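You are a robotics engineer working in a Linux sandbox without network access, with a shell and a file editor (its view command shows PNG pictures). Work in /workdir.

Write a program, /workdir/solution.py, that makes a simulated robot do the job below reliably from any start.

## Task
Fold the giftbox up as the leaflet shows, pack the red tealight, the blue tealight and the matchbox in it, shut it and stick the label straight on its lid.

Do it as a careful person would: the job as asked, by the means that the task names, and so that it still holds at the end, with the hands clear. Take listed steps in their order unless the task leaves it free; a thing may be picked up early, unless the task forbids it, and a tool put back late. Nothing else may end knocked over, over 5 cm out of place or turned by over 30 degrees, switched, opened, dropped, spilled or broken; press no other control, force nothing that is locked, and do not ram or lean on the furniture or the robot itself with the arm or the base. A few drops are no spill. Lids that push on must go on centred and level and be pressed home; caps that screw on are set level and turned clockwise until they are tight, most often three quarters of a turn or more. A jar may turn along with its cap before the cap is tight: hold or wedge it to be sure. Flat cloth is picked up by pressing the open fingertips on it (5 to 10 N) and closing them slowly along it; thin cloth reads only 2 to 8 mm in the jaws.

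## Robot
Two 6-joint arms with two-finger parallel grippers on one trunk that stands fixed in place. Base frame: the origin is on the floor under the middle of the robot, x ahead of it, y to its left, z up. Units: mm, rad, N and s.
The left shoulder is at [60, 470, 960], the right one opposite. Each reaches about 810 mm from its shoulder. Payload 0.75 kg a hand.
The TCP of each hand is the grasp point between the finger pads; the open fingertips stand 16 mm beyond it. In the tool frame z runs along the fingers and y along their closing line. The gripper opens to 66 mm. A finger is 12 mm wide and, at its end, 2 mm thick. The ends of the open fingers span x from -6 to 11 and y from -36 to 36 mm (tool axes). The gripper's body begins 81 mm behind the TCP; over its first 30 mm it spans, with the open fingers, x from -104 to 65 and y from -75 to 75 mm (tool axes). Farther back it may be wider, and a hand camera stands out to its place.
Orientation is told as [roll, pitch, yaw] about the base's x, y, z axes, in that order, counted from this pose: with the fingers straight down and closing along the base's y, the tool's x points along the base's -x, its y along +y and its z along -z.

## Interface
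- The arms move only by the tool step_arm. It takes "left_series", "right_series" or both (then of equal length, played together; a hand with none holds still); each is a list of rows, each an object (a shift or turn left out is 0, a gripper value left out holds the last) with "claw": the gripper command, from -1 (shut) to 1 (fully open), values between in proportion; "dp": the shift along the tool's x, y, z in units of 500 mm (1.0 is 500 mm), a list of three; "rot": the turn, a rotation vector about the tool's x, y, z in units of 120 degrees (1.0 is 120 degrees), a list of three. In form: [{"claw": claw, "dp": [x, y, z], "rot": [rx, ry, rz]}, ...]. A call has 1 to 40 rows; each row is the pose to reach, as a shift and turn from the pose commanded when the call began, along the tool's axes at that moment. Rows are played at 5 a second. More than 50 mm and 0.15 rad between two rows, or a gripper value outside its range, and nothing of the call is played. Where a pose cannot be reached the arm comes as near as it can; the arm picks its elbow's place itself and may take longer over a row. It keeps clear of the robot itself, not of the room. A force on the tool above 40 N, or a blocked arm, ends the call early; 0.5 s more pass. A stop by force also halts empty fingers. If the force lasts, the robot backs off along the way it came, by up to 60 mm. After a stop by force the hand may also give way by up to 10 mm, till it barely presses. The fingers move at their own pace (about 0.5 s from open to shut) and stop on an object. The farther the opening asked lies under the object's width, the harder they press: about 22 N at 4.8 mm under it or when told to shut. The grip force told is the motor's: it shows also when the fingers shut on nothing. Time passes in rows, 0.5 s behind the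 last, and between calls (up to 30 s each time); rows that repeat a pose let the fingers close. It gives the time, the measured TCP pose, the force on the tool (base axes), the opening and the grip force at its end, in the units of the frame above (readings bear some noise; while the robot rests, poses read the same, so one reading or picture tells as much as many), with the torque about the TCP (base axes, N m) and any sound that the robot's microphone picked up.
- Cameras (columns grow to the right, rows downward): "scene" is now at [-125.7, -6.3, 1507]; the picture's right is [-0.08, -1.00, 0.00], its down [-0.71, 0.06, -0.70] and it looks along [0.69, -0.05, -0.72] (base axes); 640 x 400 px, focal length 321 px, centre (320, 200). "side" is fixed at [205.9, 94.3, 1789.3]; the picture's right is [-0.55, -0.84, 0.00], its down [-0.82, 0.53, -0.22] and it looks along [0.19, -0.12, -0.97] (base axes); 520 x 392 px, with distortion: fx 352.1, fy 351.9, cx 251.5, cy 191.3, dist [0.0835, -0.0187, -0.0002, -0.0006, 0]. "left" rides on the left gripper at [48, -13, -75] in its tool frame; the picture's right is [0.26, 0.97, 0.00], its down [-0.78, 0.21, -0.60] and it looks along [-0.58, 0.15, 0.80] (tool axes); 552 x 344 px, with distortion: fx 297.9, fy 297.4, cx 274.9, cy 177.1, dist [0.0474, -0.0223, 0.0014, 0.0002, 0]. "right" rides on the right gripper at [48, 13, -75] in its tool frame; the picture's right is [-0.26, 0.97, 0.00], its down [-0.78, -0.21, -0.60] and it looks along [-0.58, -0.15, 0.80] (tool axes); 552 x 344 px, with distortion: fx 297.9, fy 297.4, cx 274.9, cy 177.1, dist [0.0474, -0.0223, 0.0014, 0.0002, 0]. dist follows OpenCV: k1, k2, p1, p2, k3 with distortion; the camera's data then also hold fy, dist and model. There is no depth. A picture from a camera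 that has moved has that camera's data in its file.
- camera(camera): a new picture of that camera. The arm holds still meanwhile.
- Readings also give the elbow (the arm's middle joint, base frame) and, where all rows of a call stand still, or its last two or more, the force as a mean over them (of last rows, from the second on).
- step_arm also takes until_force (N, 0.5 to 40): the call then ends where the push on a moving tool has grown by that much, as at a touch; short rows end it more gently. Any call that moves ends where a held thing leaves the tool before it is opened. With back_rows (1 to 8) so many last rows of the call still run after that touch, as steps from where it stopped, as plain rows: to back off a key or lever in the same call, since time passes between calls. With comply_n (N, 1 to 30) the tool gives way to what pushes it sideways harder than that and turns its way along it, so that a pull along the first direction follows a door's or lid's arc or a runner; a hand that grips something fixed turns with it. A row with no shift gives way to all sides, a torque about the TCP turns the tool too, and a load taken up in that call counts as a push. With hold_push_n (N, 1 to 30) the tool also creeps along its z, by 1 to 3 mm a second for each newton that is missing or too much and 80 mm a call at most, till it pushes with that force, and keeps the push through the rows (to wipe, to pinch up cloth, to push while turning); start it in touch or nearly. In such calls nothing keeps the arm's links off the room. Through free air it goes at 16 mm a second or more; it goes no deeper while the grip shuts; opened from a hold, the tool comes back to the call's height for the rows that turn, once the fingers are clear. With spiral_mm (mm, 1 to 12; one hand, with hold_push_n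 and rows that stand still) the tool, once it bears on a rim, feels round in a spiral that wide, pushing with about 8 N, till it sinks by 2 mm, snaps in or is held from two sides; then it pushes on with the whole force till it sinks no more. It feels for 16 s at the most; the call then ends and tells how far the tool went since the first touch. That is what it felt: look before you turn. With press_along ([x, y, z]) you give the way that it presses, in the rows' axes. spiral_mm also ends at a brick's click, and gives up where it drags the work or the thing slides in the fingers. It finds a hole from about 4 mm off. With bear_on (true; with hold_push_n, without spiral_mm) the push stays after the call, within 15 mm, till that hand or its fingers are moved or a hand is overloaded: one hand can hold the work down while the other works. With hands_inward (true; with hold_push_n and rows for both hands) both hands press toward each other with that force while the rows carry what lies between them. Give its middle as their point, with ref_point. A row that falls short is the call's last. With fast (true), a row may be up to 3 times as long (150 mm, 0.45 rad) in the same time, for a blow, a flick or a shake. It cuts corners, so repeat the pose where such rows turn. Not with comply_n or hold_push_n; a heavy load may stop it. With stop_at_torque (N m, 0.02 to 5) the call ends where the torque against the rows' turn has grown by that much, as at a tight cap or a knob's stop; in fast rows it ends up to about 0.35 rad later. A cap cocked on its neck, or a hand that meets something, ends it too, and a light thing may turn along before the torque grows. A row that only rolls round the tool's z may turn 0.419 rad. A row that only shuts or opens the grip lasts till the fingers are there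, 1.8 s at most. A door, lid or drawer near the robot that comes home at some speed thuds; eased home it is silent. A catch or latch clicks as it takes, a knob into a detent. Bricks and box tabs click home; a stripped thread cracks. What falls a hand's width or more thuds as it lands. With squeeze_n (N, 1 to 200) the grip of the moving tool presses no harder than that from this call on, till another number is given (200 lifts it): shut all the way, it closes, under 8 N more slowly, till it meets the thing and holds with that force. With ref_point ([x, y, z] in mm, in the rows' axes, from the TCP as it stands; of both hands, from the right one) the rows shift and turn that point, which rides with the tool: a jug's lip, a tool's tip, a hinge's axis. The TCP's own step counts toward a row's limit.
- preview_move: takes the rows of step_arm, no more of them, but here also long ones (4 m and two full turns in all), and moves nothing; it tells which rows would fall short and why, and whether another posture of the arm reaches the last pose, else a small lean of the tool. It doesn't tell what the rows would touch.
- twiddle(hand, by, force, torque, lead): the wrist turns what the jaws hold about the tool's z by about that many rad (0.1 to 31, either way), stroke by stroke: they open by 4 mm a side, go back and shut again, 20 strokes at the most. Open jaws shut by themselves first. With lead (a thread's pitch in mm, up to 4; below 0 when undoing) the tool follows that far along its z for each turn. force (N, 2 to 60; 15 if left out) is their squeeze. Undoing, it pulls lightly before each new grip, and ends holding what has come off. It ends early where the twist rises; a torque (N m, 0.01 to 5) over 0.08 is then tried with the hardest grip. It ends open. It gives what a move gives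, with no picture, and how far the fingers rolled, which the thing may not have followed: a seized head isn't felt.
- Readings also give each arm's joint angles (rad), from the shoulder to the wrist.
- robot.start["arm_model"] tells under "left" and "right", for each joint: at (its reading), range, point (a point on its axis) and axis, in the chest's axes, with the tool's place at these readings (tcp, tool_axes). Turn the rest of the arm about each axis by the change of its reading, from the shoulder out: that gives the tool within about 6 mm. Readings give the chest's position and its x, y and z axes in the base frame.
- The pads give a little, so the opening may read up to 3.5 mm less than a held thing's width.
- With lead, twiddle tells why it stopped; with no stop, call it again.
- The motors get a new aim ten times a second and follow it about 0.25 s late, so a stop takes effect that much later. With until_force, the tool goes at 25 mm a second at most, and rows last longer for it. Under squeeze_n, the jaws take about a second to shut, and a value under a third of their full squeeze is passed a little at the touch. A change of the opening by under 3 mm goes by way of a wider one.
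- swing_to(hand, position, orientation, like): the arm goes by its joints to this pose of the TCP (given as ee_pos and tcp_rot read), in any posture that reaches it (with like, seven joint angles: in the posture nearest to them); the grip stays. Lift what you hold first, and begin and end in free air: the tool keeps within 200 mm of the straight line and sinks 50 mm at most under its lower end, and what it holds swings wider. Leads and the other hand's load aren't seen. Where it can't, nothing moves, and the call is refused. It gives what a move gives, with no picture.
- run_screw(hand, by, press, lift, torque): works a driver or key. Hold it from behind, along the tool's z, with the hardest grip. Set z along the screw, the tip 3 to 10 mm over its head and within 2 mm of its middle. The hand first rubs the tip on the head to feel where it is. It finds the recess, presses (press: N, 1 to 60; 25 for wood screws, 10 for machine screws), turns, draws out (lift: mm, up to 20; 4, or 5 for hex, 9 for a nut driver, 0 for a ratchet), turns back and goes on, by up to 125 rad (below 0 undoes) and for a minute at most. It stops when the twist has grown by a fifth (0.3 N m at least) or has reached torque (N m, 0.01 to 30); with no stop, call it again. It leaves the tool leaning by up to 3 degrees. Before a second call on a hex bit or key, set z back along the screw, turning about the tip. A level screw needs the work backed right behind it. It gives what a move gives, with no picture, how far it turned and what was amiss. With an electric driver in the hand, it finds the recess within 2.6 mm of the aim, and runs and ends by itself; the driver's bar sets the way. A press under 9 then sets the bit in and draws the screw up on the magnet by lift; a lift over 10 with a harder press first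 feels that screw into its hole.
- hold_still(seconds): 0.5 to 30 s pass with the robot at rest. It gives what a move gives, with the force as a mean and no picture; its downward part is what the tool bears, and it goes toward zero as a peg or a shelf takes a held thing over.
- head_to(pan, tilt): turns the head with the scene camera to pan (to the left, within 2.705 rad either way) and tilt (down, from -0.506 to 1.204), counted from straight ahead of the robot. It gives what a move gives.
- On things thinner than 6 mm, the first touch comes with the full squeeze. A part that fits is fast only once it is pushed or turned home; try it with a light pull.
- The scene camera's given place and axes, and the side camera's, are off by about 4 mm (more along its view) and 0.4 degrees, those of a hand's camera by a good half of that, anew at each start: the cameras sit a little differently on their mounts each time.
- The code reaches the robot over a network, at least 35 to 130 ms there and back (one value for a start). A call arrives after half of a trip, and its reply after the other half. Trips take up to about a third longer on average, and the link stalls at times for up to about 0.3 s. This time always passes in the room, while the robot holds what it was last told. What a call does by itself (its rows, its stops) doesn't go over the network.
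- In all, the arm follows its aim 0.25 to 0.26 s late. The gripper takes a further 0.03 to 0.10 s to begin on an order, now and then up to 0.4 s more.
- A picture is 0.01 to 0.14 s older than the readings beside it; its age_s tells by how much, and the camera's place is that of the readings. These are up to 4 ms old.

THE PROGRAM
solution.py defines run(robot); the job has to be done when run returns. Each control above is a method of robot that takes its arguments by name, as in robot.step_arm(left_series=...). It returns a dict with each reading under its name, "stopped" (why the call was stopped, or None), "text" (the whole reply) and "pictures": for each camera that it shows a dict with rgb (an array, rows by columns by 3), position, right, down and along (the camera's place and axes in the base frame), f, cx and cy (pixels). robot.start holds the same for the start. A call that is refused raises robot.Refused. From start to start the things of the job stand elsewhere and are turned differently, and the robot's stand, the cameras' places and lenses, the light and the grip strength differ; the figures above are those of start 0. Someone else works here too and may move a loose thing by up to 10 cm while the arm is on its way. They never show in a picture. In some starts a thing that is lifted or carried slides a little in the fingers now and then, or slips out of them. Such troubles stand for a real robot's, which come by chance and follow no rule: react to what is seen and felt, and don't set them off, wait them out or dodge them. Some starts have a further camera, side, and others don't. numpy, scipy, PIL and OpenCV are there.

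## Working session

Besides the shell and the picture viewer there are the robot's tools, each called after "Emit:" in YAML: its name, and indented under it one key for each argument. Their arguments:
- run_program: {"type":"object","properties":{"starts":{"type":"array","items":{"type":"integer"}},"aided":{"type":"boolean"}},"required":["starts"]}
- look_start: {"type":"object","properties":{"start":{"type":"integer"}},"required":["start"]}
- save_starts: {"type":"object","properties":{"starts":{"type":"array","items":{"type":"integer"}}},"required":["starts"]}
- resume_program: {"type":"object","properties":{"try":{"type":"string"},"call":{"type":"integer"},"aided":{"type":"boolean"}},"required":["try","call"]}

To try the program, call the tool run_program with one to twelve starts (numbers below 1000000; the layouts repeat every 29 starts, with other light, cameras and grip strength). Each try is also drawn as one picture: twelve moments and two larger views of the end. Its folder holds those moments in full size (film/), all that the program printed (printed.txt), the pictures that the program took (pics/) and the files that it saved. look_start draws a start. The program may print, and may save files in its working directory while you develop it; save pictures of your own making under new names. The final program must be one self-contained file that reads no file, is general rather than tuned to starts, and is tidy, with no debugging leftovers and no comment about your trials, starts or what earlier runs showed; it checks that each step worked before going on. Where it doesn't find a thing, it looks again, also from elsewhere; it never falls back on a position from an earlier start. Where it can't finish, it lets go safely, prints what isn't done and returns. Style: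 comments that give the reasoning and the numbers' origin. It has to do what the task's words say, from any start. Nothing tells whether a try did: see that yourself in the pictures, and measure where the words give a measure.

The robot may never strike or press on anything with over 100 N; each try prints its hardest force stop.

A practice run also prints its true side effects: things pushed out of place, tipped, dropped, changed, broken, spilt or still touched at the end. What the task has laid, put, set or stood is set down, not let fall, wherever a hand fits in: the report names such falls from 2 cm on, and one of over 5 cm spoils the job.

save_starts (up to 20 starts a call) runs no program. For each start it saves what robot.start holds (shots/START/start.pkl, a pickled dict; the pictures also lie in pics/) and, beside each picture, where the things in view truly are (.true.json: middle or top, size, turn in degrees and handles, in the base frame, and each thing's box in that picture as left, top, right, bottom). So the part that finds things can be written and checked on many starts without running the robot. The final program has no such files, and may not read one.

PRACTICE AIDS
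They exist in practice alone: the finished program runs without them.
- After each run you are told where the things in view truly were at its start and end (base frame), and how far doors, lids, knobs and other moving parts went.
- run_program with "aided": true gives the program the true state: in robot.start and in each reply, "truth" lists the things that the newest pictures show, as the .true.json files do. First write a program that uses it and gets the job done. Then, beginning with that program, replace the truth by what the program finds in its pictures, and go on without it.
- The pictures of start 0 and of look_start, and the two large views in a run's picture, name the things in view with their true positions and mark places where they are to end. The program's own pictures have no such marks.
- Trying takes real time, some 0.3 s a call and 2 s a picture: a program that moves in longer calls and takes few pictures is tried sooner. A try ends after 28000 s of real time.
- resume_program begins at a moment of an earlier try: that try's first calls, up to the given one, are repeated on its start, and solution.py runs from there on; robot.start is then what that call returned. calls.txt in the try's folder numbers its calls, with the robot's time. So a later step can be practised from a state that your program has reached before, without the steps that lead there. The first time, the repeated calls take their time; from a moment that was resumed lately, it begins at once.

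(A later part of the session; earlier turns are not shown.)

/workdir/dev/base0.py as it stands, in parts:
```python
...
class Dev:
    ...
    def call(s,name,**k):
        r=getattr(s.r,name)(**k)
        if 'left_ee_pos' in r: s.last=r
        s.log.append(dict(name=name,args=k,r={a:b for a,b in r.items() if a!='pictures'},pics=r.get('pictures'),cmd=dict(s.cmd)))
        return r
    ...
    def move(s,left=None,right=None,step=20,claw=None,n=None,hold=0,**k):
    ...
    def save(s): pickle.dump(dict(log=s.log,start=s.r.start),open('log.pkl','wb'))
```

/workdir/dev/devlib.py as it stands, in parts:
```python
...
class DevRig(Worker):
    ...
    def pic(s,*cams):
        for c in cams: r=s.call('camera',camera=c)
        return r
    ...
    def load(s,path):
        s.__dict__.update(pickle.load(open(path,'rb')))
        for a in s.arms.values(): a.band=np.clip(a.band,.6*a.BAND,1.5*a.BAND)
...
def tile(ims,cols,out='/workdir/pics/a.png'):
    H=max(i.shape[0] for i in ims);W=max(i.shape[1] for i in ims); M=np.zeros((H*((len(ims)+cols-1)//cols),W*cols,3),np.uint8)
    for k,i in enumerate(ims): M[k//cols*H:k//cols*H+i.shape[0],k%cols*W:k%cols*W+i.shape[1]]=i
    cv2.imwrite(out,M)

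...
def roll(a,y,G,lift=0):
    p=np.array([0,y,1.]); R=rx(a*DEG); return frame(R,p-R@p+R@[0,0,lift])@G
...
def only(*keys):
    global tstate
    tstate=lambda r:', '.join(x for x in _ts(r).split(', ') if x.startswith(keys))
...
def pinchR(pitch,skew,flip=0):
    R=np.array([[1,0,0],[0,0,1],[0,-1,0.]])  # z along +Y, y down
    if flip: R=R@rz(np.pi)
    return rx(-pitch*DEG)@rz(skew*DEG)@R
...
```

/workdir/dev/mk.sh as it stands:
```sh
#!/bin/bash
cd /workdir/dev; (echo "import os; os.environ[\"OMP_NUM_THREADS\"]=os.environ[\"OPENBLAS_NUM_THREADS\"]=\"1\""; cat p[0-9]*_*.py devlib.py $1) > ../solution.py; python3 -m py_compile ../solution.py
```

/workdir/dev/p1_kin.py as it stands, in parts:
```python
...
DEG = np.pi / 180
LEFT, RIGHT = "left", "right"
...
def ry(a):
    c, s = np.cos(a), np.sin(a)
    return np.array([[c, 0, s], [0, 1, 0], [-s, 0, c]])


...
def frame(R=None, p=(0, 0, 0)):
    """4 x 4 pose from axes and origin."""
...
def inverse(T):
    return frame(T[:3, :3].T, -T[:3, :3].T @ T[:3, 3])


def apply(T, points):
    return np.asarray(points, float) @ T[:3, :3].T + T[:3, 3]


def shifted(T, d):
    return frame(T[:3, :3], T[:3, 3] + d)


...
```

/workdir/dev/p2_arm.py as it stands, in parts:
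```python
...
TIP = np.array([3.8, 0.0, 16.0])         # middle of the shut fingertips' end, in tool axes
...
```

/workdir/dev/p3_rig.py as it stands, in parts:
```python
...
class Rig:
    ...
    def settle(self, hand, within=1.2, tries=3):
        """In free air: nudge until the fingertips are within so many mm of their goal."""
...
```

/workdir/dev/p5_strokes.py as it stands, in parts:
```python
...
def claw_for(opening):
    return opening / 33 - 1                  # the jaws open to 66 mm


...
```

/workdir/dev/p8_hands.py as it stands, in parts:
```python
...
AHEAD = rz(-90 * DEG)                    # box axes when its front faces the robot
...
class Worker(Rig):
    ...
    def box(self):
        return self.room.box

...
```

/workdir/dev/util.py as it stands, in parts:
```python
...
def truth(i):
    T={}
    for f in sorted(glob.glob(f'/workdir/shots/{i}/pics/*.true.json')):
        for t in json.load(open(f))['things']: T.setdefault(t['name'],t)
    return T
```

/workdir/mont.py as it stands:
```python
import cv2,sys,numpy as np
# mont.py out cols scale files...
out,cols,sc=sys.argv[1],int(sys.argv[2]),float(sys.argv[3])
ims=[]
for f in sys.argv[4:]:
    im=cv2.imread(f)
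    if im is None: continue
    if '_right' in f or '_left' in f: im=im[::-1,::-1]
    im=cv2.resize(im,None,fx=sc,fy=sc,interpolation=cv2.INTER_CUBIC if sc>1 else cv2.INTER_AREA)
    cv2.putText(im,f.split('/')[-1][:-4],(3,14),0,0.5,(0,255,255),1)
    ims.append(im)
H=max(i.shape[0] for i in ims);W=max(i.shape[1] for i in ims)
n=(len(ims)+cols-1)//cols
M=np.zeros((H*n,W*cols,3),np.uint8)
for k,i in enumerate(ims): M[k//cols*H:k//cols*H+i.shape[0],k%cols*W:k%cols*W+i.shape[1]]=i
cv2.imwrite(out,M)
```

Emit:
resume_program:
  try: "060_start13"
  call: 56
  aided: true

```text
start 13: the program ran to its end; ended at 116 s after 21 calls; force stops 0; side effects: giftbox label is still touched; picture: runs/067_start13/film.png
truly, at the start (base frame, mm): giftbox middle [386.0, -19.0, 749.0], turned -90.0 degrees; red tealight middle [321.0, 325.0, 759.0], turned -3.0 degrees; giftbox inside top [390.0, -19.0, 750.0], turned -90.0 degrees; blue tealight middle [585.0, 296.0, 759.0], turned 100.0 degrees; matchbox middle [468.0, 309.0, 756.0], turned -104.0 degrees; label middle [441.0, -324.0, 823.0], turned -90.0 degrees; giftbox front wall middle [317.0, -19.0, 749.0], turned to 0.0 degrees (shut 90.0, open 0.0); giftbox right front ear middle [319.0, -152.0, 749.0], turned to -0.0 degrees (shut 90.0, open 0.0); giftbox right outer wall middle [387.0, -159.0, 749.0], turned to 0.0 degrees (shut 90.0, open 0.0); giftbox left inner wall middle [386.0, 171.0, 749.0], turned to -0.0 degrees (shut 90.0, open 0.0); giftbox right wall top middle [387.0, -185.0, 749.0], turned to -0.0 degrees (shut 90.0, open 0.0); giftbox left wall top middle [386.0, 146.0, 749.0], turned to -0.0 degrees (shut 90.0, open 0.0); giftbox right inner wall middle [387.0, -210.0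, 749.0], turned to -0.0 degrees (shut 90.0, open 0.0); giftbox left outer wall middle [386.0, 120.0, 749.0], turned to 0.0 degrees (shut 90.0, open 0.0); giftbox back wall middle [456.0, -19.0, 749.0], turned to -0.0 degrees (shut 90.0, open 0.0); giftbox right back ear middle [454.0, -152.0, 749.0], turned to 0.0 degrees (shut 90.0, open 0.0)
truly, at the end (base frame, mm): giftbox middle [386.0, -19.0, 749.0], turned -90.0 degrees; red tealight middle [321.0, 325.0, 759.0], turned -3.0 degrees; giftbox inside top [390.0, -19.0, 750.0], turned -90.0 degrees; blue tealight middle [585.0, 296.0, 759.0], turned 100.0 degrees; matchbox middle [468.0, 309.0, 756.0], turned -104.0 degrees; label middle [432.0, -326.0, 829.0], turned -92.0 degrees; label feeder middle [493.0, -324.0, 785.0], turned -90.0 degrees; giftbox right inner wall middle [387.0, -210.0, 749.0], turned to 0.0 degrees (shut 90.0, open 0.0); giftbox right wall top middle [387.0, -184.0, 749.0], turned to 0.0 degrees (shut 90.0, open 0.0); giftbox back wall middle [456.0, -19.0, 749.0], turned to -0.0 degrees (shut 90.0, open 0.0); green project board middle [451.0, -19.0, 744.0], turned -90.0 degrees; giftbox right back ear middle [454.0, -152.0, 749.0], turned to 0.0 degrees (shut 90.0, open 0.0); giftbox right outer wall middle [387.0, -159.0, 749.0], turned to -0.0 degrees (shut 90.0, open 0.0); giftbox front wall middle [317.0, -19.0, 749.0], turned to 0.0 degrees (shut 90.0, open 0.0); giftbox lid middle [524.0, -19.0, 749.0], turned to 0.0 degrees (shut 90.0, open 0.0); giftbox right lid wing middle [526.0, -143.0, 749.0], turned to 0.0 degrees (shut 90.0, open 0.0)
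truly, parts that move: giftbox front wall turns from 90 (shut) to 0 (open) degrees: 0 at the start, 0 to 0 on the way, 0 at the end; giftbox right front ear turns from 90 (shut) to 0 (open) degrees: -0 at the start, -0 to -0 on the way, -0 at the end; giftbox right outer wall turns from 90 (shut) to 0 (open) degrees: 0 at the start, 0 to 0 on the way, -0 at the end; giftbox left inner wall turns from 90 (shut) to 0 (open) degrees: -0 at the start, -0 to -0 on the way, -0 at the end; giftbox right wall top turns from 90 (shut) to 0 (open) degrees: -0 at the start, -0 to -0 on the way, 0 at the end; giftbox left wall top turns from 90 (shut) to 0 (open) degrees: -0 at the start, -0 to -0 on the way, -0 at the end; giftbox right inner wall turns from 90 (shut) to 0 (open) degrees: -0 at the start, -0 to -0 on the way, 0 at the end; giftbox left outer wall turns from 90 (shut) to 0 (open) degrees: 0 at the start, 0 to 0 on the way, 0 at the end
61 pinch level t92 r[  1.3 -15.7   0.5] e[ 1.3 -0.7  0.5] F[-1 -1  3] o0.0/32  | 
       [441.0, -324.0, 825.0] [823.0, 826.0] 0 [493.0, -324.0, 785.0]
62 pull 0 -3 t93 r[  1.2 -15.6   0.4] e[ 1.2 -0.6  3.4] F[ 5 -6 10] o0.0/33  | 
       [441.0, -324.0, 825.0] [823.0, 826.0] 0 [493.0, -324.0, 785.0]
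63 pull 0 -6 t95 r[  1.2 -15.3   0.2] e[ 1.2 -0.3  6.2] F[ 6 -8 12] o0.0/33  | 
       [441.0, -324.0, 825.0] [823.0, 826.0] 0 [493.0, -324.0, 785.0]
64 pull -4 -4 t97 r[  1.1 -15.6   0.5] e[1.1 3.4 4.5] F[-3  7 -4] o0.0/32  | 
       [441.0, -324.0, 825.0] [823.0, 826.0] 0 [493.0, -324.0, 785.0]
65 pull -4 -8 t98 r[  1.1 -15.4   0.2] e[1.1 3.6 8.2] F[ 5 -1 12] o0.0/33  | 
       [441.0, -324.0, 824.0] [823.0, 826.0] 0 [493.0, -324.0, 785.0]
69 pinch low t105 r[ -0.2 -16.6   1.4] e[-0.2  0.4  4.4] F[ 1 -2  7] o0.0/33  | 
       [441.0, -324.0, 826.0] [823.0, 829.0] 0 [493.0, -324.0, 785.0]
70 pull -4 0 t107 r[ -0.1 -16.9   1.4] e[-0.1  4.1  4.4] F[-3  8  2] o0.0/33  | 
       [441.0, -324.0, 826.0] [823.0, 828.0] 0 [493.0, -324.0, 785.0]
71 pull -4 -4 t108 r[ -0.2 -16.8   1.2] e[-0.2  4.2  8.2] F[ 4  2 13] o0.0/33  | 
       [441.0, -324.0, 826.0] [823.0, 828.0] 0 [493.0, -324.0, 785.0]
75 pinch copy t116 r[-10.4 -16.2  -0.1] e[-1.1  1.1  1. ] F[ 2 -1  3] o0.4/32  | 
       [432.0, -326.0, 829.0] [798.0, 861.0] 56 [493.0, -324.0, 785.0]
FREE
SAVED state 77
```

```bash
cd /workdir/dev
cat > lab_head.py <<'E'
def setup(robot):
    g=DevRig(robot); g.load('/workdir/runs/060_start13/state_56.pkl'); only('zz')
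    off=g.box.place[:2]-[386.4,-19]
    L=frame(AHEAD,(441+off[0],-324+off[1],823)); a=g.arms[RIGHT]
    g.move({LEFT:[shifted(g.arms[LEFT].goal,[10,70,10])]})
    def K(y,z,o,p=4,k=-35,x=0,r=0,f=(0,0,0)):
        R=ry(r*DEG)@pinchR(p,k); return (L@frame(R,np.array([x,y,z])-R@TIP),claw_for(o),L[:3,:3]@np.array(f,float))
    def st(tag):
        t=g.truth['label']; p=apply(inverse(L),apply(a.pose,TIP)); print(tag,p,'F',np.round(L[:3,:3].T@a.force),'o',a.opening,t['centre'],t['foot_top_z'],t['tilt'])
        if abs(g.truth['label']['centre'][0]-g.truth['label feeder']['centre'][0]+52)>1.5 or t['tilt']>3: print('FREE'); g.pic('left','right'); g.save(); raise SystemExit
    def trial(x,r,p,pulls=((-3,3),),d=6.5,dz=0):
        q=max(p-4,0); y=-10.3-d*np.cos(q*DEG); z=d*np.sin(q*DEG)+dz; k=dict(x=x,r=r,p=p)
        g.move({RIGHT:[K(-30,0,20,**k),K(y,z,20,**k)]},speed=60); g.settle(RIGHT,1)
        g.move({RIGHT:[K(y,z,o,**k) for o in(10,5,0,0,0,0,0,0,0)]},speed=20); st('pinch x%d r%d p%d'%(x,r,p))
        for dy,dz in pulls: g.move({RIGHT:[K(y+dy,z+dz,0,**k)]*4},speed=10); st('   pull %d %d'%(dy,dz))
        g.move({RIGHT:[K(y,z,0,**k)]*2+[K(y,z,20,**k)]*4})
    return g,L,K,st,trial
E
cat lab_head.py - > e50.py <<'E'
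def run(robot):
    g,L,K,st,trial=setup(robot)
    trial(-12,0,15,((0,6),)); trial(-25,0,25,((0,6),)); trial(-12,0,30,((0,6),)); trial(12,0,30,((0,6),)); trial(-25,12,15); trial(12,12,15); trial(-12,6,15); trial(-12,12,15)
E
./mk.sh e50.py
```

```text
(no output)
```

Emit:
resume_program:
  try: "060_start13"
  call: 56
  aided: true

```text
start 13: the program ran to its end; ended at 133 s after 31 calls; force stops 0; side effects: giftbox label is still touched; picture: runs/068_start13/film.png
truly, at the start (base frame, mm): giftbox middle [386.0, -19.0, 749.0], turned -90.0 degrees; red tealight middle [321.0, 325.0, 759.0], turned -3.0 degrees; giftbox inside top [390.0, -19.0, 750.0], turned -90.0 degrees; blue tealight middle [585.0, 296.0, 759.0], turned 100.0 degrees; matchbox middle [468.0, 309.0, 756.0], turned -104.0 degrees; label middle [441.0, -324.0, 823.0], turned -90.0 degrees; giftbox front wall middle [317.0, -19.0, 749.0], turned to 0.0 degrees (shut 90.0, open 0.0); giftbox right front ear middle [319.0, -152.0, 749.0], turned to -0.0 degrees (shut 90.0, open 0.0); giftbox right outer wall middle [387.0, -159.0, 749.0], turned to 0.0 degrees (shut 90.0, open 0.0); giftbox left inner wall middle [386.0, 171.0, 749.0], turned to -0.0 degrees (shut 90.0, open 0.0); giftbox right wall top middle [387.0, -185.0, 749.0], turned to -0.0 degrees (shut 90.0, open 0.0); giftbox left wall top middle [386.0, 146.0, 749.0], turned to -0.0 degrees (shut 90.0, open 0.0); giftbox right inner wall middle [387.0, -210.0, 749.0], turned to -0.0 degrees (shut 90.0, open 0.0); giftbox left outer wall middle [386.0, 120.0, 749.0], turned to 0.0 degrees (shut 90.0, open 0.0); giftbox back wall middle [456.0, -19.0, 749.0], turned to -0.0 degrees (shut 90.0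, open 0.0); giftbox right back ear middle [454.0, -152.0, 749.0], turned to 0.0 degrees (shut 90.0, open 0.0)
truly, at the end (base frame, mm): giftbox middle [386.0, -19.0, 749.0], turned -90.0 degrees; red tealight middle [321.0, 325.0, 759.0], turned -3.0 degrees; giftbox inside top [390.0, -19.0, 750.0], turned -90.0 degrees; blue tealight middle [585.0, 296.0, 759.0], turned 100.0 degrees; matchbox middle [468.0, 309.0, 756.0], turned -104.0 degrees; label middle [440.0, -325.0, 829.0], turned -90.0 degrees; label feeder middle [492.0, -324.0, 785.0], turned -90.0 degrees; giftbox right inner wall middle [387.0, -210.0, 749.0], turned to 0.0 degrees (shut 90.0, open 0.0); giftbox right wall top middle [387.0, -185.0, 749.0], turned to 0.0 degrees (shut 90.0, open 0.0); giftbox back wall middle [456.0, -19.0, 749.0], turned to -0.0 degrees (shut 90.0, open 0.0); green project board middle [451.0, -19.0, 744.0], turned -90.0 degrees; giftbox right outer wall middle [387.0, -159.0, 749.0], turned to -0.0 degrees (shut 90.0, open 0.0); giftbox right back ear middle [454.0, -152.0, 749.0], turned to 0.0 degrees (shut 90.0, open 0.0); giftbox front wall middle [317.0, -19.0, 749.0], turned to 0.0 degrees (shut 90.0, open 0.0); giftbox lid middle [524.0, -19.0, 749.0], turned to 0.0 degrees (shut 90.0, open 0.0); giftbox right lid wing middle [526.0, -144.0, 749.0], turned to 0.0 degrees (shut 90.0, open 0.0)
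truly, parts that move: giftbox front wall turns from 90 (shut) to 0 (open) degrees: 0 at the start, 0 to 0 on the way, 0 at the end; giftbox right front ear turns from 90 (shut) to 0 (open) degrees: -0 at the start, -0 to -0 on the way, -0 at the end; giftbox right outer wall turns from 90 (shut) to 0 (open) degrees: 0 at the start, 0 to 0 on the way, -0 at the end; giftbox left inner wall turns from 90 (shut) to 0 (open) degrees: -0 at the start, -0 to -0 on the way, -0 at the end; giftbox right wall top turns from 90 (shut) to 0 (open) degrees: -0 at the start, -0 to -0 on the way, 0 at the end; giftbox left wall top turns from 90 (shut) to 0 (open) degrees: -0 at the start, -0 to -0 on the way, -0 at the end; giftbox right inner wall turns from 90 (shut) to 0 (open) degrees: -0 at the start, -0 to -0 on the way, 0 at the end; giftbox left outer wall turns from 90 (shut) to 0 (open) degrees: 0 at the start, 0 to 0 on the way, 0 at the end
pinch x-12 r0 p15 [-11.7 -16.9   1.7] F [ 3. -2.  3.] o 0.1 [441.0, -324.0, 826.0] [823.0, 829.0] 0
   pull 0 6 [-11.6 -17.2   2.3] F [ -5.   7. -14.] o 0.1 [441.0, -324.0, 826.0] [823.0, 830.0] 0
pinch x-25 r0 p25 [-24.7 -15.5   2.4] F [ 1. -0.  2.] o 0.3 [441.0, -324.0, 828.0] [823.0, 832.0] 0
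   pull 0 6 [-24.9 -15.6   3.1] F [ -4.   9. -14.] o 0.3 [441.0, -324.0, 828.0] [823.0, 833.0] 0
pinch x-12 r0 p30 [-12.8 -16.5   3.6] F [ 2. -3.  1.] o 0.2 [441.0, -324.0, 829.0] [823.0, 834.0] 0
   pull 0 6 [-12.4 -16.7   3.9] F [ -7.   7. -13.] o 0.2 [441.0, -324.0, 829.0] [823.0, 834.0] 0
pinch x12 r0 p30 [ 12.  -16.1   2.9] F [ 2. -4.  1.] o 0.0 [441.0, -324.0, 828.0] [823.0, 834.0] 0
   pull 0 6 [ 12.1 -16.3   3.5] F [ -6.   8. -14.] o 0.0 [441.0, -325.0, 829.0] [823.0, 834.0] 0
pinch x-25 r12 p15 [-22.8 -17.    3.5] F [ 0. -1.  5.] o 0.2 [441.0, -325.0, 828.0] [823.0, 833.0] 0
   pull -3 3 [-22.7 -17.    5.9] F [-1.  5. -4.] o 0.2 [440.0, -325.0, 829.0] [823.0, 836.0] 4
FREE
SAVED state 87
```

```bash
cd /workdir/dev
cat lab_head.py - > e51.py <<'E'
def run(robot):
    g,L,K,st,trial=setup(robot); a=g.arms[RIGHT]
    def st(tag):
        t=g.truth['label']; p=apply(inverse(L),apply(a.pose,TIP)); print(tag,p,'F',np.round(L[:3,:3].T@a.force),'o',a.opening,t['centre'],t['foot_top_z'],t['tilt'],t['yaw'])
    k=dict(x=-26,p=12,k=-40)
    g.move({RIGHT:[K(-30,0,20,**k),K(-16,.8,20,**k)]},speed=60); g.settle(RIGHT,1)
    g.move({RIGHT:[K(-16,.8,o,**k) for o in(10,5,0,0,0,0,0,0,0)]},speed=20); st('pinch'); g.save()
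    T0=K(-16,.8,0,**k)[0]
    def peel(r,up=0,back=0):
        c=np.array([-12.5,0,0]); R=ry(r*DEG); return L@frame(R,c-R@c+[0,-back,up])@inverse(L)@T0
    for r in(4,8,12,16,20):
        g.move({RIGHT:[peel(r,up=r/5)]*2},speed=30); st('roll %d'%r)
    g.pic('left')
    g.move({RIGHT:[peel(10,12),peel(0,20)]},speed=30); st('up'); g.pic('left','right'); g.save()
    g.call('hold_still',seconds=10); st('held')
    g.move({RIGHT:[K(-16,40,0,x=-26,p=40,k=-10)]},speed=80); st('p40'); g.pic('left','right')
    g.move({RIGHT:[K(-16,70,0,x=-26,p=80,k=0)]},speed=80); st('p80'); g.pic('left')
    g.move({RIGHT:[K(-16,70,20,x=-26,p=80,k=0)]*8},speed=80); st('open'); g.pic('left')
E
./mk.sh e51.py
```

```text
(no output)
```

Emit:
resume_program:
  try: "060_start13"
  call: 56
  aided: true

```text
start 13: the program ran to its end; ended at 118 s after 20 calls; force stops 0; side effects: giftbox label is still touched; giftbox label does not stay where it was left; picture: runs/069_start13/film.png
truly, at the start (base frame, mm): giftbox middle [386.0, -19.0, 749.0], turned -90.0 degrees; red tealight middle [321.0, 325.0, 759.0], turned -3.0 degrees; giftbox inside top [390.0, -19.0, 750.0], turned -90.0 degrees; blue tealight middle [585.0, 296.0, 759.0], turned 100.0 degrees; matchbox middle [468.0, 309.0, 756.0], turned -104.0 degrees; label middle [441.0, -324.0, 823.0], turned -90.0 degrees; giftbox front wall middle [317.0, -19.0, 749.0], turned to 0.0 degrees (shut 90.0, open 0.0); giftbox right front ear middle [319.0, -152.0, 749.0], turned to -0.0 degrees (shut 90.0, open 0.0); giftbox right outer wall middle [387.0, -159.0, 749.0], turned to 0.0 degrees (shut 90.0, open 0.0); giftbox left inner wall middle [386.0, 171.0, 749.0], turned to -0.0 degrees (shut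 90.0, open 0.0); giftbox right wall top middle [387.0, -185.0, 749.0], turned to -0.0 degrees (shut 90.0, open 0.0); giftbox left wall top middle [386.0, 146.0, 749.0], turned to -0.0 degrees (shut 90.0, open 0.0); giftbox right inner wall middle [387.0, -210.0, 749.0], turned to -0.0 degrees (shut 90.0, open 0.0); giftbox left outer wall middle [386.0, 120.0, 749.0], turned to 0.0 degrees (shut 90.0, open 0.0); giftbox back wall middle [456.0, -19.0, 749.0], turned to -0.0 degrees (shut 90.0, open 0.0); giftbox right back ear middle [454.0, -152.0, 749.0], turned to 0.0 degrees (shut 90.0, open 0.0)
truly, at the end (base frame, mm): giftbox middle [386.0, -19.0, 749.0], turned -90.0 degrees; red tealight middle [321.0, 325.0, 759.0], turned -3.0 degrees; giftbox inside top [390.0, -19.0, 750.0], turned -90.0 degrees; blue tealight middle [585.0, 296.0, 759.0], turned 100.0 degrees; matchbox middle [468.0, 309.0, 756.0], turned -104.0 degrees; label middle [431.0, -309.0, 866.0], turned -77.0 degrees; giftbox back wall middle [456.0, -19.0, 749.0], turned to -0.0 degrees (shut 90.0, open 0.0); label feeder middle [493.0, -324.0, 785.0], turned -90.0 degrees; green project board middle [451.0, -19.0, 744.0], turned -90.0 degrees; giftbox right back ear middle [454.0, -152.0, 749.0], turned to 0.0 degrees (shut 90.0, open 0.0); giftbox right outer wall middle [387.0, -159.0, 749.0], turned to -0.0 degrees (shut 90.0, open 0.0); giftbox front wall middle [317.0, -19.0, 749.0], turned to 0.0 degrees (shut 90.0, open 0.0); giftbox lid middle [524.0, -19.0, 749.0], turned to 0.0 degrees (shut 90.0, open 0.0); giftbox right wall top middle [387.0, -185.0, 749.0], turned to 0.0 degrees (shut 90.0, open 0.0); giftbox right lid wing middle [526.0, -144.0, 749.0], turned to 0.0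 degrees (shut 90.0, open 0.0); giftbox right inner wall middle [387.0, -210.0, 749.0], turned to 0.0 degrees (shut 90.0, open 0.0)
truly, parts that move: giftbox front wall turns from 90 (shut) to 0 (open) degrees: 0 at the start, 0 to 0 on the way, 0 at the end; giftbox right front ear turns from 90 (shut) to 0 (open) degrees: -0 at the start, -0 to -0 on the way, -0 at the end; giftbox right outer wall turns from 90 (shut) to 0 (open) degrees: 0 at the start, 0 to 0 on the way, -0 at the end; giftbox left inner wall turns from 90 (shut) to 0 (open) degrees: -0 at the start, -0 to -0 on the way, -0 at the end; giftbox right wall top turns from 90 (shut) to 0 (open) degrees: -0 at the start, -0 to -0 on the way, 0 at the end; giftbox left wall top turns from 90 (shut) to 0 (open) degrees: -0 at the start, -0 to -0 on the way, -0 at the end; giftbox right inner wall turns from 90 (shut) to 0 (open) degrees: -0 at the start, -0 to -0 on the way, 0 at the end; giftbox left outer wall turns from 90 (shut) to 0 (open) degrees: 0 at the start, 0 to 0 on the way, 0 at the end
pinch [-25.8 -15.3   1.3] F [-1.  2. -0.] o 0.0 [441.0, -324.0, 826.0] [823.0, 828.0] 0 -90.0
SAVED state 59
roll 4 [-25.8 -15.5   2.2] F [-4.  5. -5.] o 0.0 [441.0, -324.0, 826.0] [823.0, 830.0] 0 -90.0
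roll 8 [-25.7 -15.5   3.5] F [-5.  6. -8.] o 0.0 [441.0, -324.0, 827.0] [823.0, 832.0] 0 -90.0
roll 12 [-25.3 -16.    4.2] F [-4.  4. -8.] o 0.0 [441.0, -324.0, 828.0] [823.0, 833.0] 0 -90.0
roll 16 [-24.9 -15.9   5.1] F [-4.  4. -8.] o 0.0 [441.0, -325.0, 829.0] [823.0, 835.0] 0 -90.0
roll 20 [-24.6 -16.    6.1] F [-5.  5. -9.] o 0.0 [441.0, -325.0, 830.0] [823.0, 837.0] 0 -90.0
up [-25.5 -15.3  20.3] F [ 4. -2.  2.] o 0.0 [440.0, -324.0, 837.0] [825.0, 849.0] 19 -92.0
SAVED state 68
held [-27.5 -14.7  20.4] F [ 3. -1.  2.] o 0.0 [440.0, -323.0, 837.0] [826.0, 849.0] 19 -91.0
p40 [-24.4 -15.6  41.2] F [-4.  2. -3.] o 0.0 [449.0, -313.0, 850.0] [823.0, 877.0] 36 -66.0
p80 [-23.4 -15.8  68.9] F [ 1. -6. -0.] o 0.0 [438.0, -310.0, 867.0] [823.0, 910.0] 65 -74.0
open [-24.5 -15.9  68.8] F [ 3. -4. -0.] o 20.0 [431.0, -309.0, 866.0] [823.0, 908.0] 64 -77.0
```

```bash
cd /workdir; python3 mont.py pics/a.png 3 0.95 $(ls runs/069_start13/pics/*.png | tail -7)
```

```text
(no output)
```

View /workdir/pics/a.png

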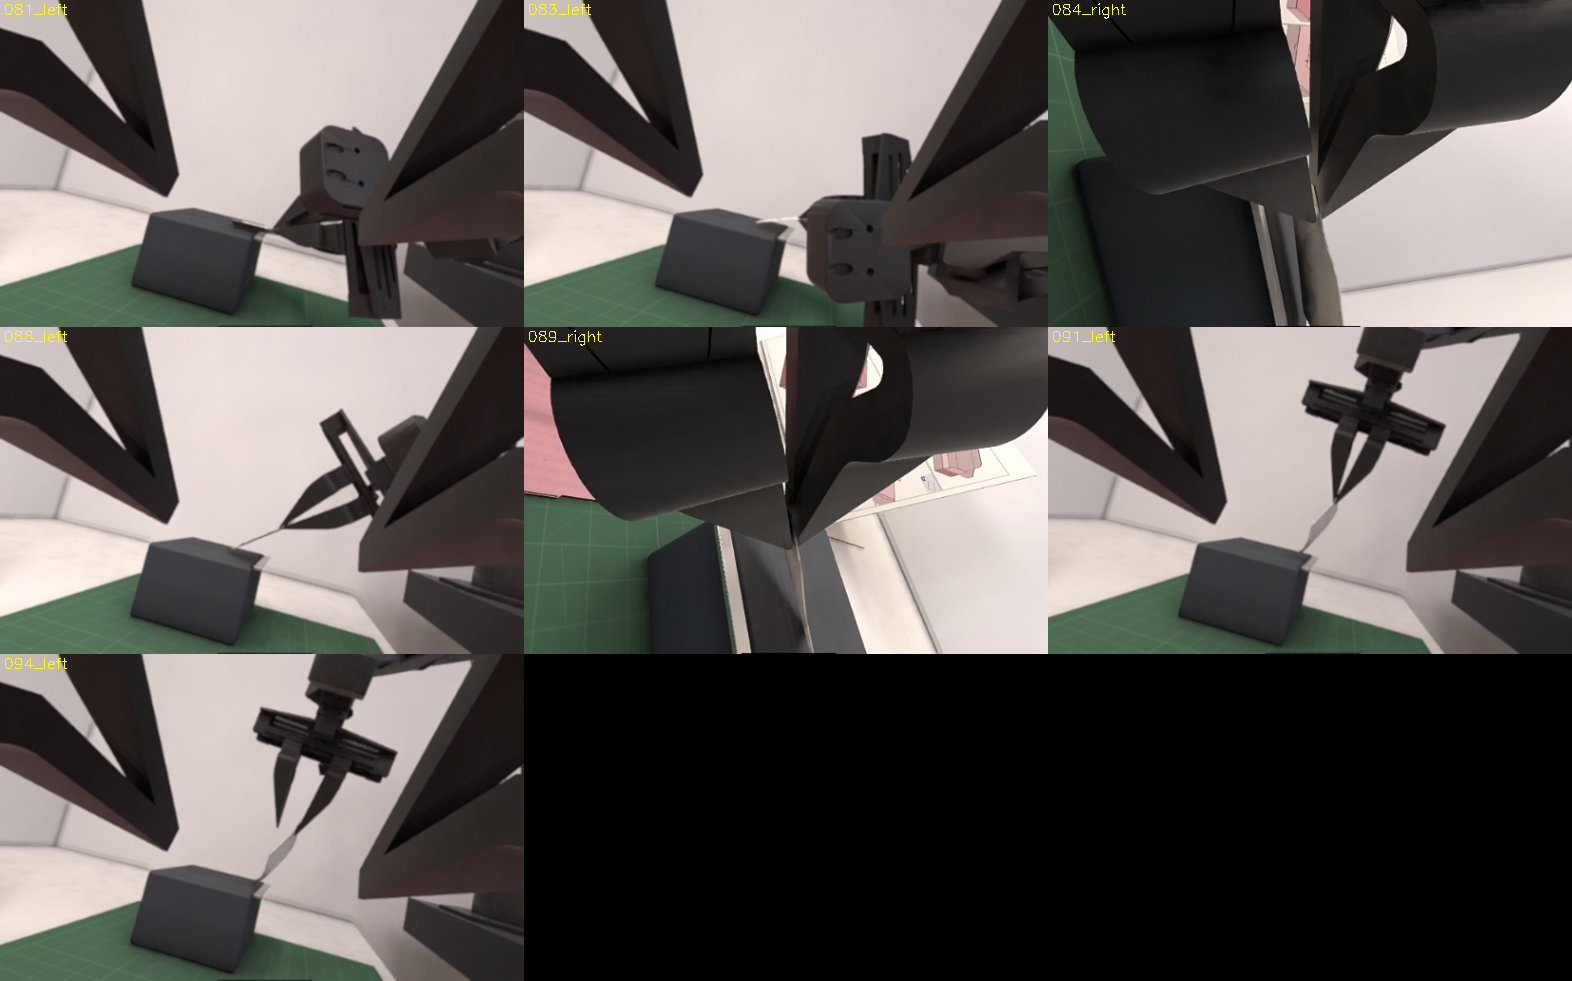

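```bash
cd /workdir/dev
cat e21.py e24.py e31.py e33.py e34.py | grep -v '^$'
```

```text
def run(robot):
    g=DevRig(robot); true_things(g)
    for h in HANDS: g.rest(h)
    g.call('head_to',pan=0,tilt=0.88); v=g.view('scene'); g.room.box=find_blank(v); true_things(g); print(g.box.place[:2],g.box.place[2]/DEG,g.truth['giftbox']['centre'])
    for h in HANDS:
        print(h,g.calibrate(h),g.arms[h].error[:6]/DEG,g.arms[h].error[6:9]); g.rest(h)
    g.save(); B=g.box.frame
    F=lambda x,y,z:B[:3,:3]@np.array([x,y,z],float)
    dpin(g,(20,0),(25,0,0))
    g.travel(LEFT,B@tip_at((-190,0,60),(-12,0,0)),1)
    P=flap_under(g,B,LEFT,0)
    g.move({LEFT:[(P(205,2,30,o),o/33-1) for o in(56,46,36,28,22,18,18)]+[(P(205+(181-205)*t,2+24*t,30,18*(1-t)),18*(1-t)/33-1) for t in np.linspace(0,1,7)]},speed=60); g.show('pinch',B,[LEFT])
    g.move({LEFT:[B@grip(0,0,d=26),B@grip(0,0,d=26,al=85)]},speed=40); g.show('steep',B,[LEFT]); g.save()
    G=grip(15,15,al=85); regrip(g,B@grip(0,0,d=26,al=85),B@G)
    g.box['top',-1]=10; g.box['inner',-1]=75
    unpin(g); dpin(g,(20,-75),(10,0,150),24)
    for a in(15,26,34,42,50):
        g.move({LEFT:[B@roll(a,-46,G,2)]},speed=60); g.show('roll %d'%a,B,[LEFT])
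    g.pic('scene')
    g.move({LEFT:[B@roll(35,-46,G),B@roll(22,-46,G)]},speed=80); g.show('down',B,[LEFT])
    unpin(g)
    g.move({LEFT:[B@roll(10,-46,G),B@roll(0,-46,G)]},speed=80); g.show('flat',B,[LEFT]); g.box['front']=22
    dpin(g,(50,25),(20,0,120))
    T=g.arms[LEFT].goal
    g.move({LEFT:[(T,1),T,T,shifted(T,F(-10,0,0)),shifted(T,F(-10,0,50))]},speed=80); g.show('let go',B,[LEFT]); g.pic('scene','left','right')
    g.save()
def run(robot):
    g=DevRig(robot); g.load('/workdir/runs/027_start13/state_57.pkl'); B=g.box.frame; g.offset=np.r_[g.box.place[:2]-[386.4,-19],g.box.place[2]/DEG+90]
    F=lambda x,y,z:B[:3,:3]@np.array([x,y,z],float)
    G=grip(15,15,al=85); regrip(g,B@grip(0,0,d=26,al=85),B@G)
    g.box['top',-1]=10; g.box['inner',-1]=75
    unpin(g); g.box.place[1]+=60; B=g.box.frame
    g.move({LEFT:[B@G]},speed=50); g.show('dragged',B,[LEFT]); g.pic('scene')
    dpin(g,(50,-75),(5,-10,0),24)
    g.move({LEFT:[B@roll(a,-46,G,2) for a in arc(0,52)]},speed=80); g.call('hold_still',seconds=8); g.show('roll',B,[LEFT])
    g.move({LEFT:[B@roll(a,-46,G) for a in arc(52,28)]},speed=80); g.show('down',B,[LEFT])
    unpin(g)
    g.move({LEFT:[B@roll(a,-46,G) for a in arc(28,0)]},speed=80); g.show('flat',B,[LEFT]); g.box['front']=26
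    dpin(g,(85,78),(37,10,10),26)
    G1=grip(-42,-15,al=85); regrip(g,B@G,B@G1); G=G1
    g.move({LEFT:[B@roll(-a,46,G,2) for a in arc(0,62)]},speed=80); g.show('roll',B); g.pic('scene'); g.call('hold_still',seconds=15); g.show('roll',B,[LEFT])
    g.move({LEFT:[B@roll(-a,46,G) for a in arc(62,36)]},speed=80); g.show('down',B,[LEFT])
    T=g.arms[RIGHT].goal; g.move({RIGHT:[T,shifted(T,F(8,0,15)),shifted(T,F(90,0,90))]},speed=90)
    g.move({LEFT:[B@roll(-a,46,G) for a in arc(36,0)]},speed=80); g.show('flat',B,[LEFT]); g.box['back']=34
    dpin(g,(42,18),(20,0,-40),26)
    T=g.arms[LEFT].goal
    g.move({LEFT:[(T,1),T,T,shifted(T,F(-10,0,0)),shifted(T,F(-10,0,50))]},speed=80); g.show('let go',B,[LEFT]); g.box['top',-1]=2; g.box['inner',-1]=45; g.pic('scene')
    g.save(); tsync(g); B=g.box.frame
    leans={22:(13,-22,93),50:(17,-15,93),75:(20,-12,92),100:(20,-10,92),142:(20,-10,92)}
    S=('front','front',(-35,-84)); T=skey(g,LEFT,*S,24,leans,34,1)[0]
    g.travel(LEFT,shifted(T,F(0,-6,25)),claw_for(34)); g.move({LEFT:[shifted(T,F(0,-6,0))]},free=True); g.settle([LEFT])
    g.move({LEFT:[T]},speed=30)
    dstroke(g,LEFT,*S,arc(24,145),leans,34,1,2.3); g.call('hold_still',seconds=25); g.show('held',B,[LEFT])
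    dstroke(g,LEFT,*S,arc(145,72),leans,34,1,0,90)
    g.move({LEFT:[shifted(g.arms[LEFT].goal,F(0,0,40))]},speed=80); g.show('up',B,[LEFT]); g.box['front']=85; g.pic('scene','left')
    g.save(); tsync(g); B=g.box.frame
    leans={16:(55,-6,89),30:(58,-5,86),60:(55,10,64),90:(32,18,66),120:(17,10,63),143:(12,7,64)}
    S=('back','tuck',(-92,195))
    g.travel(LEFT,skey(g,LEFT,*S,30,leans,off=10,dx=-70)[0],-1); g.move({LEFT:[skey(g,LEFT,*S,30,leans,off=10)]},free=True); g.settle([LEFT])
    dstroke(g,LEFT,*S,arc(30,52),leans); dstroke(g,LEFT,*S,arc(52,42),leans)
    unpin(g); dpin(g,(190,0),(20,0,60),28); g.save()
    a=42
    for b in(60,90,120,145): dstroke(g,LEFT,*S,arc(a,b),leans,speed=100); a=b
    g.pic('scene'); g.call('hold_still',seconds=25); g.show('held',B,[LEFT])
    dstroke(g,LEFT,*S,arc(a,72),leans,speed=100); g.pic('scene'); g.save()
def run(robot):
    g=DevRig(robot); g.load('/workdir/runs/035_start13/state_158.pkl'); tsync(g); B=g.box.frame
    F=lambda x,y,z:B[:3,:3]@np.array([x,y,z],float)
    g.box['back']=76; g.box['front']=78; g.box['inner',-1]=40; g.box['front ear',-1]=93; g.box['back ear',-1]=88
    only('box','Rin','Rout','Rwall','Rfear','Rbear','f ','b ')
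    s=1; hand=RIGHT; side=[(n,s) for n in('outer','top','inner','front ear','back ear')]
    unpin(g); g.rest(RIGHT); dpin(g,(-80,8),(0,-20,180),24,LEFT); g.save()
    dear(g,hand,'back ear',67,{0:(38,15,1),35:(40,-8,2),70:(17,-11,2),105:(5,-21,-19),142:(7,-31,-29)})
    dear(g,hand,'front ear',-67,{0:(3,-17,134),50:(10,-12,142),100:(22,-4,149),142:(19,3,153)}); g.save()
    g.travel(hand,B@tip_at((190,0,70),(12,0,0)),1)
    flap_under(g,B,hand,0); g.save()
    K=lambda outer,total,lean,o,f,**k:(sidekey(s,outer,total,lean,o,f,**k),o,chain(s,outer,total,k.get('share',.3)))
    for a,t,e,o in((7,6,8,56),(13,11,8,46),(20,14,11,38),(30,14,15,30),(42,14,20,30)):
        dkeys(g,hand,[(padkey(s,a,t,30,o,e),o,chain(s,a,t,.5))],side,speed=40,tag='lift %d'%a)
    for a,t,l,k,sh in((58,12,24,8,.5),(75,12,16,18,.5),(90,15,10,25,.5),(92,35,10,27,.7),(92,60,10,27,.85),(92,92,12,27,.9)):
        dkeys(g,hand,[K(a,t,l,30,1,share=sh,skew=k,Y=0,d=27)],side,speed=50,tag='push %d %d'%(a,t))
    g.pic('scene'); g.save()
def run(robot):
    g=DevRig(robot); g.load('/workdir/runs/041_start13/state_183.pkl'); tsync(g); B=g.box.frame
    F=lambda x,y,z:B[:3,:3]@np.array([x,y,z],float)
    only('box','Rin','Rout','Rwall','Rfear','Rbear','f ','b ')
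    s=1; hand=RIGHT; side=[(n,s) for n in('outer','top','inner','front ear','back ear')]
    K=lambda outer,total,lean,o,f,**k:(sidekey(s,outer,total,lean,o,f,**k),o,chain(s,outer,total,k.get('share',.3)))
    dnudge(g,hand); g.save()
    dcrease(g,hand); g.save()
    dkeys(g,hand,[K(0,72,18,o,1,share=.95,skew=14,Y=0,d=24) for o in(16,10,4,4)],side,tag='cage')
    for o,l,k in((20,12,14),(40,3,18),(60,-7,23),(74,-12,27)):
        dkeys(g,hand,[K(o,90-l-o,l,4,1,share=.95,skew=k,Y=0,d=24)],side,tag='raise %d'%o)
    g.call('hold_still',seconds=5)
    dkeys(g,hand,[K(o,90-l-o,l,4,1,share=.95,skew=k,Y=0,d=24) for o,l,k in((60,-7,23),(45,0,20))],side,tag='back')
    dkeys(g,hand,[K(45,45,0,20,0,share=.95,skew=20,Y=0,d=24,out=v) for v in(0,40)],side,tag='off'); g.pic('scene'); g.show('rest',B); g.save()
def run(robot):
    g=DevRig(robot); g.load('/workdir/runs/043_start13/state_218.pkl'); tsync(g); B=g.box.frame
    only('box','Rin','Rout','Rwall','Rfear','Rbear','f ','b ')
    for a in g.arms.values(): print(a.trim/DEG*10,a.band/a.BAND)
    g.box['outer',1]=29; g.box['top',1]=33; g.box['inner',1]=11
    dstraddle(g,RIGHT,29,44,True); g.save()
```

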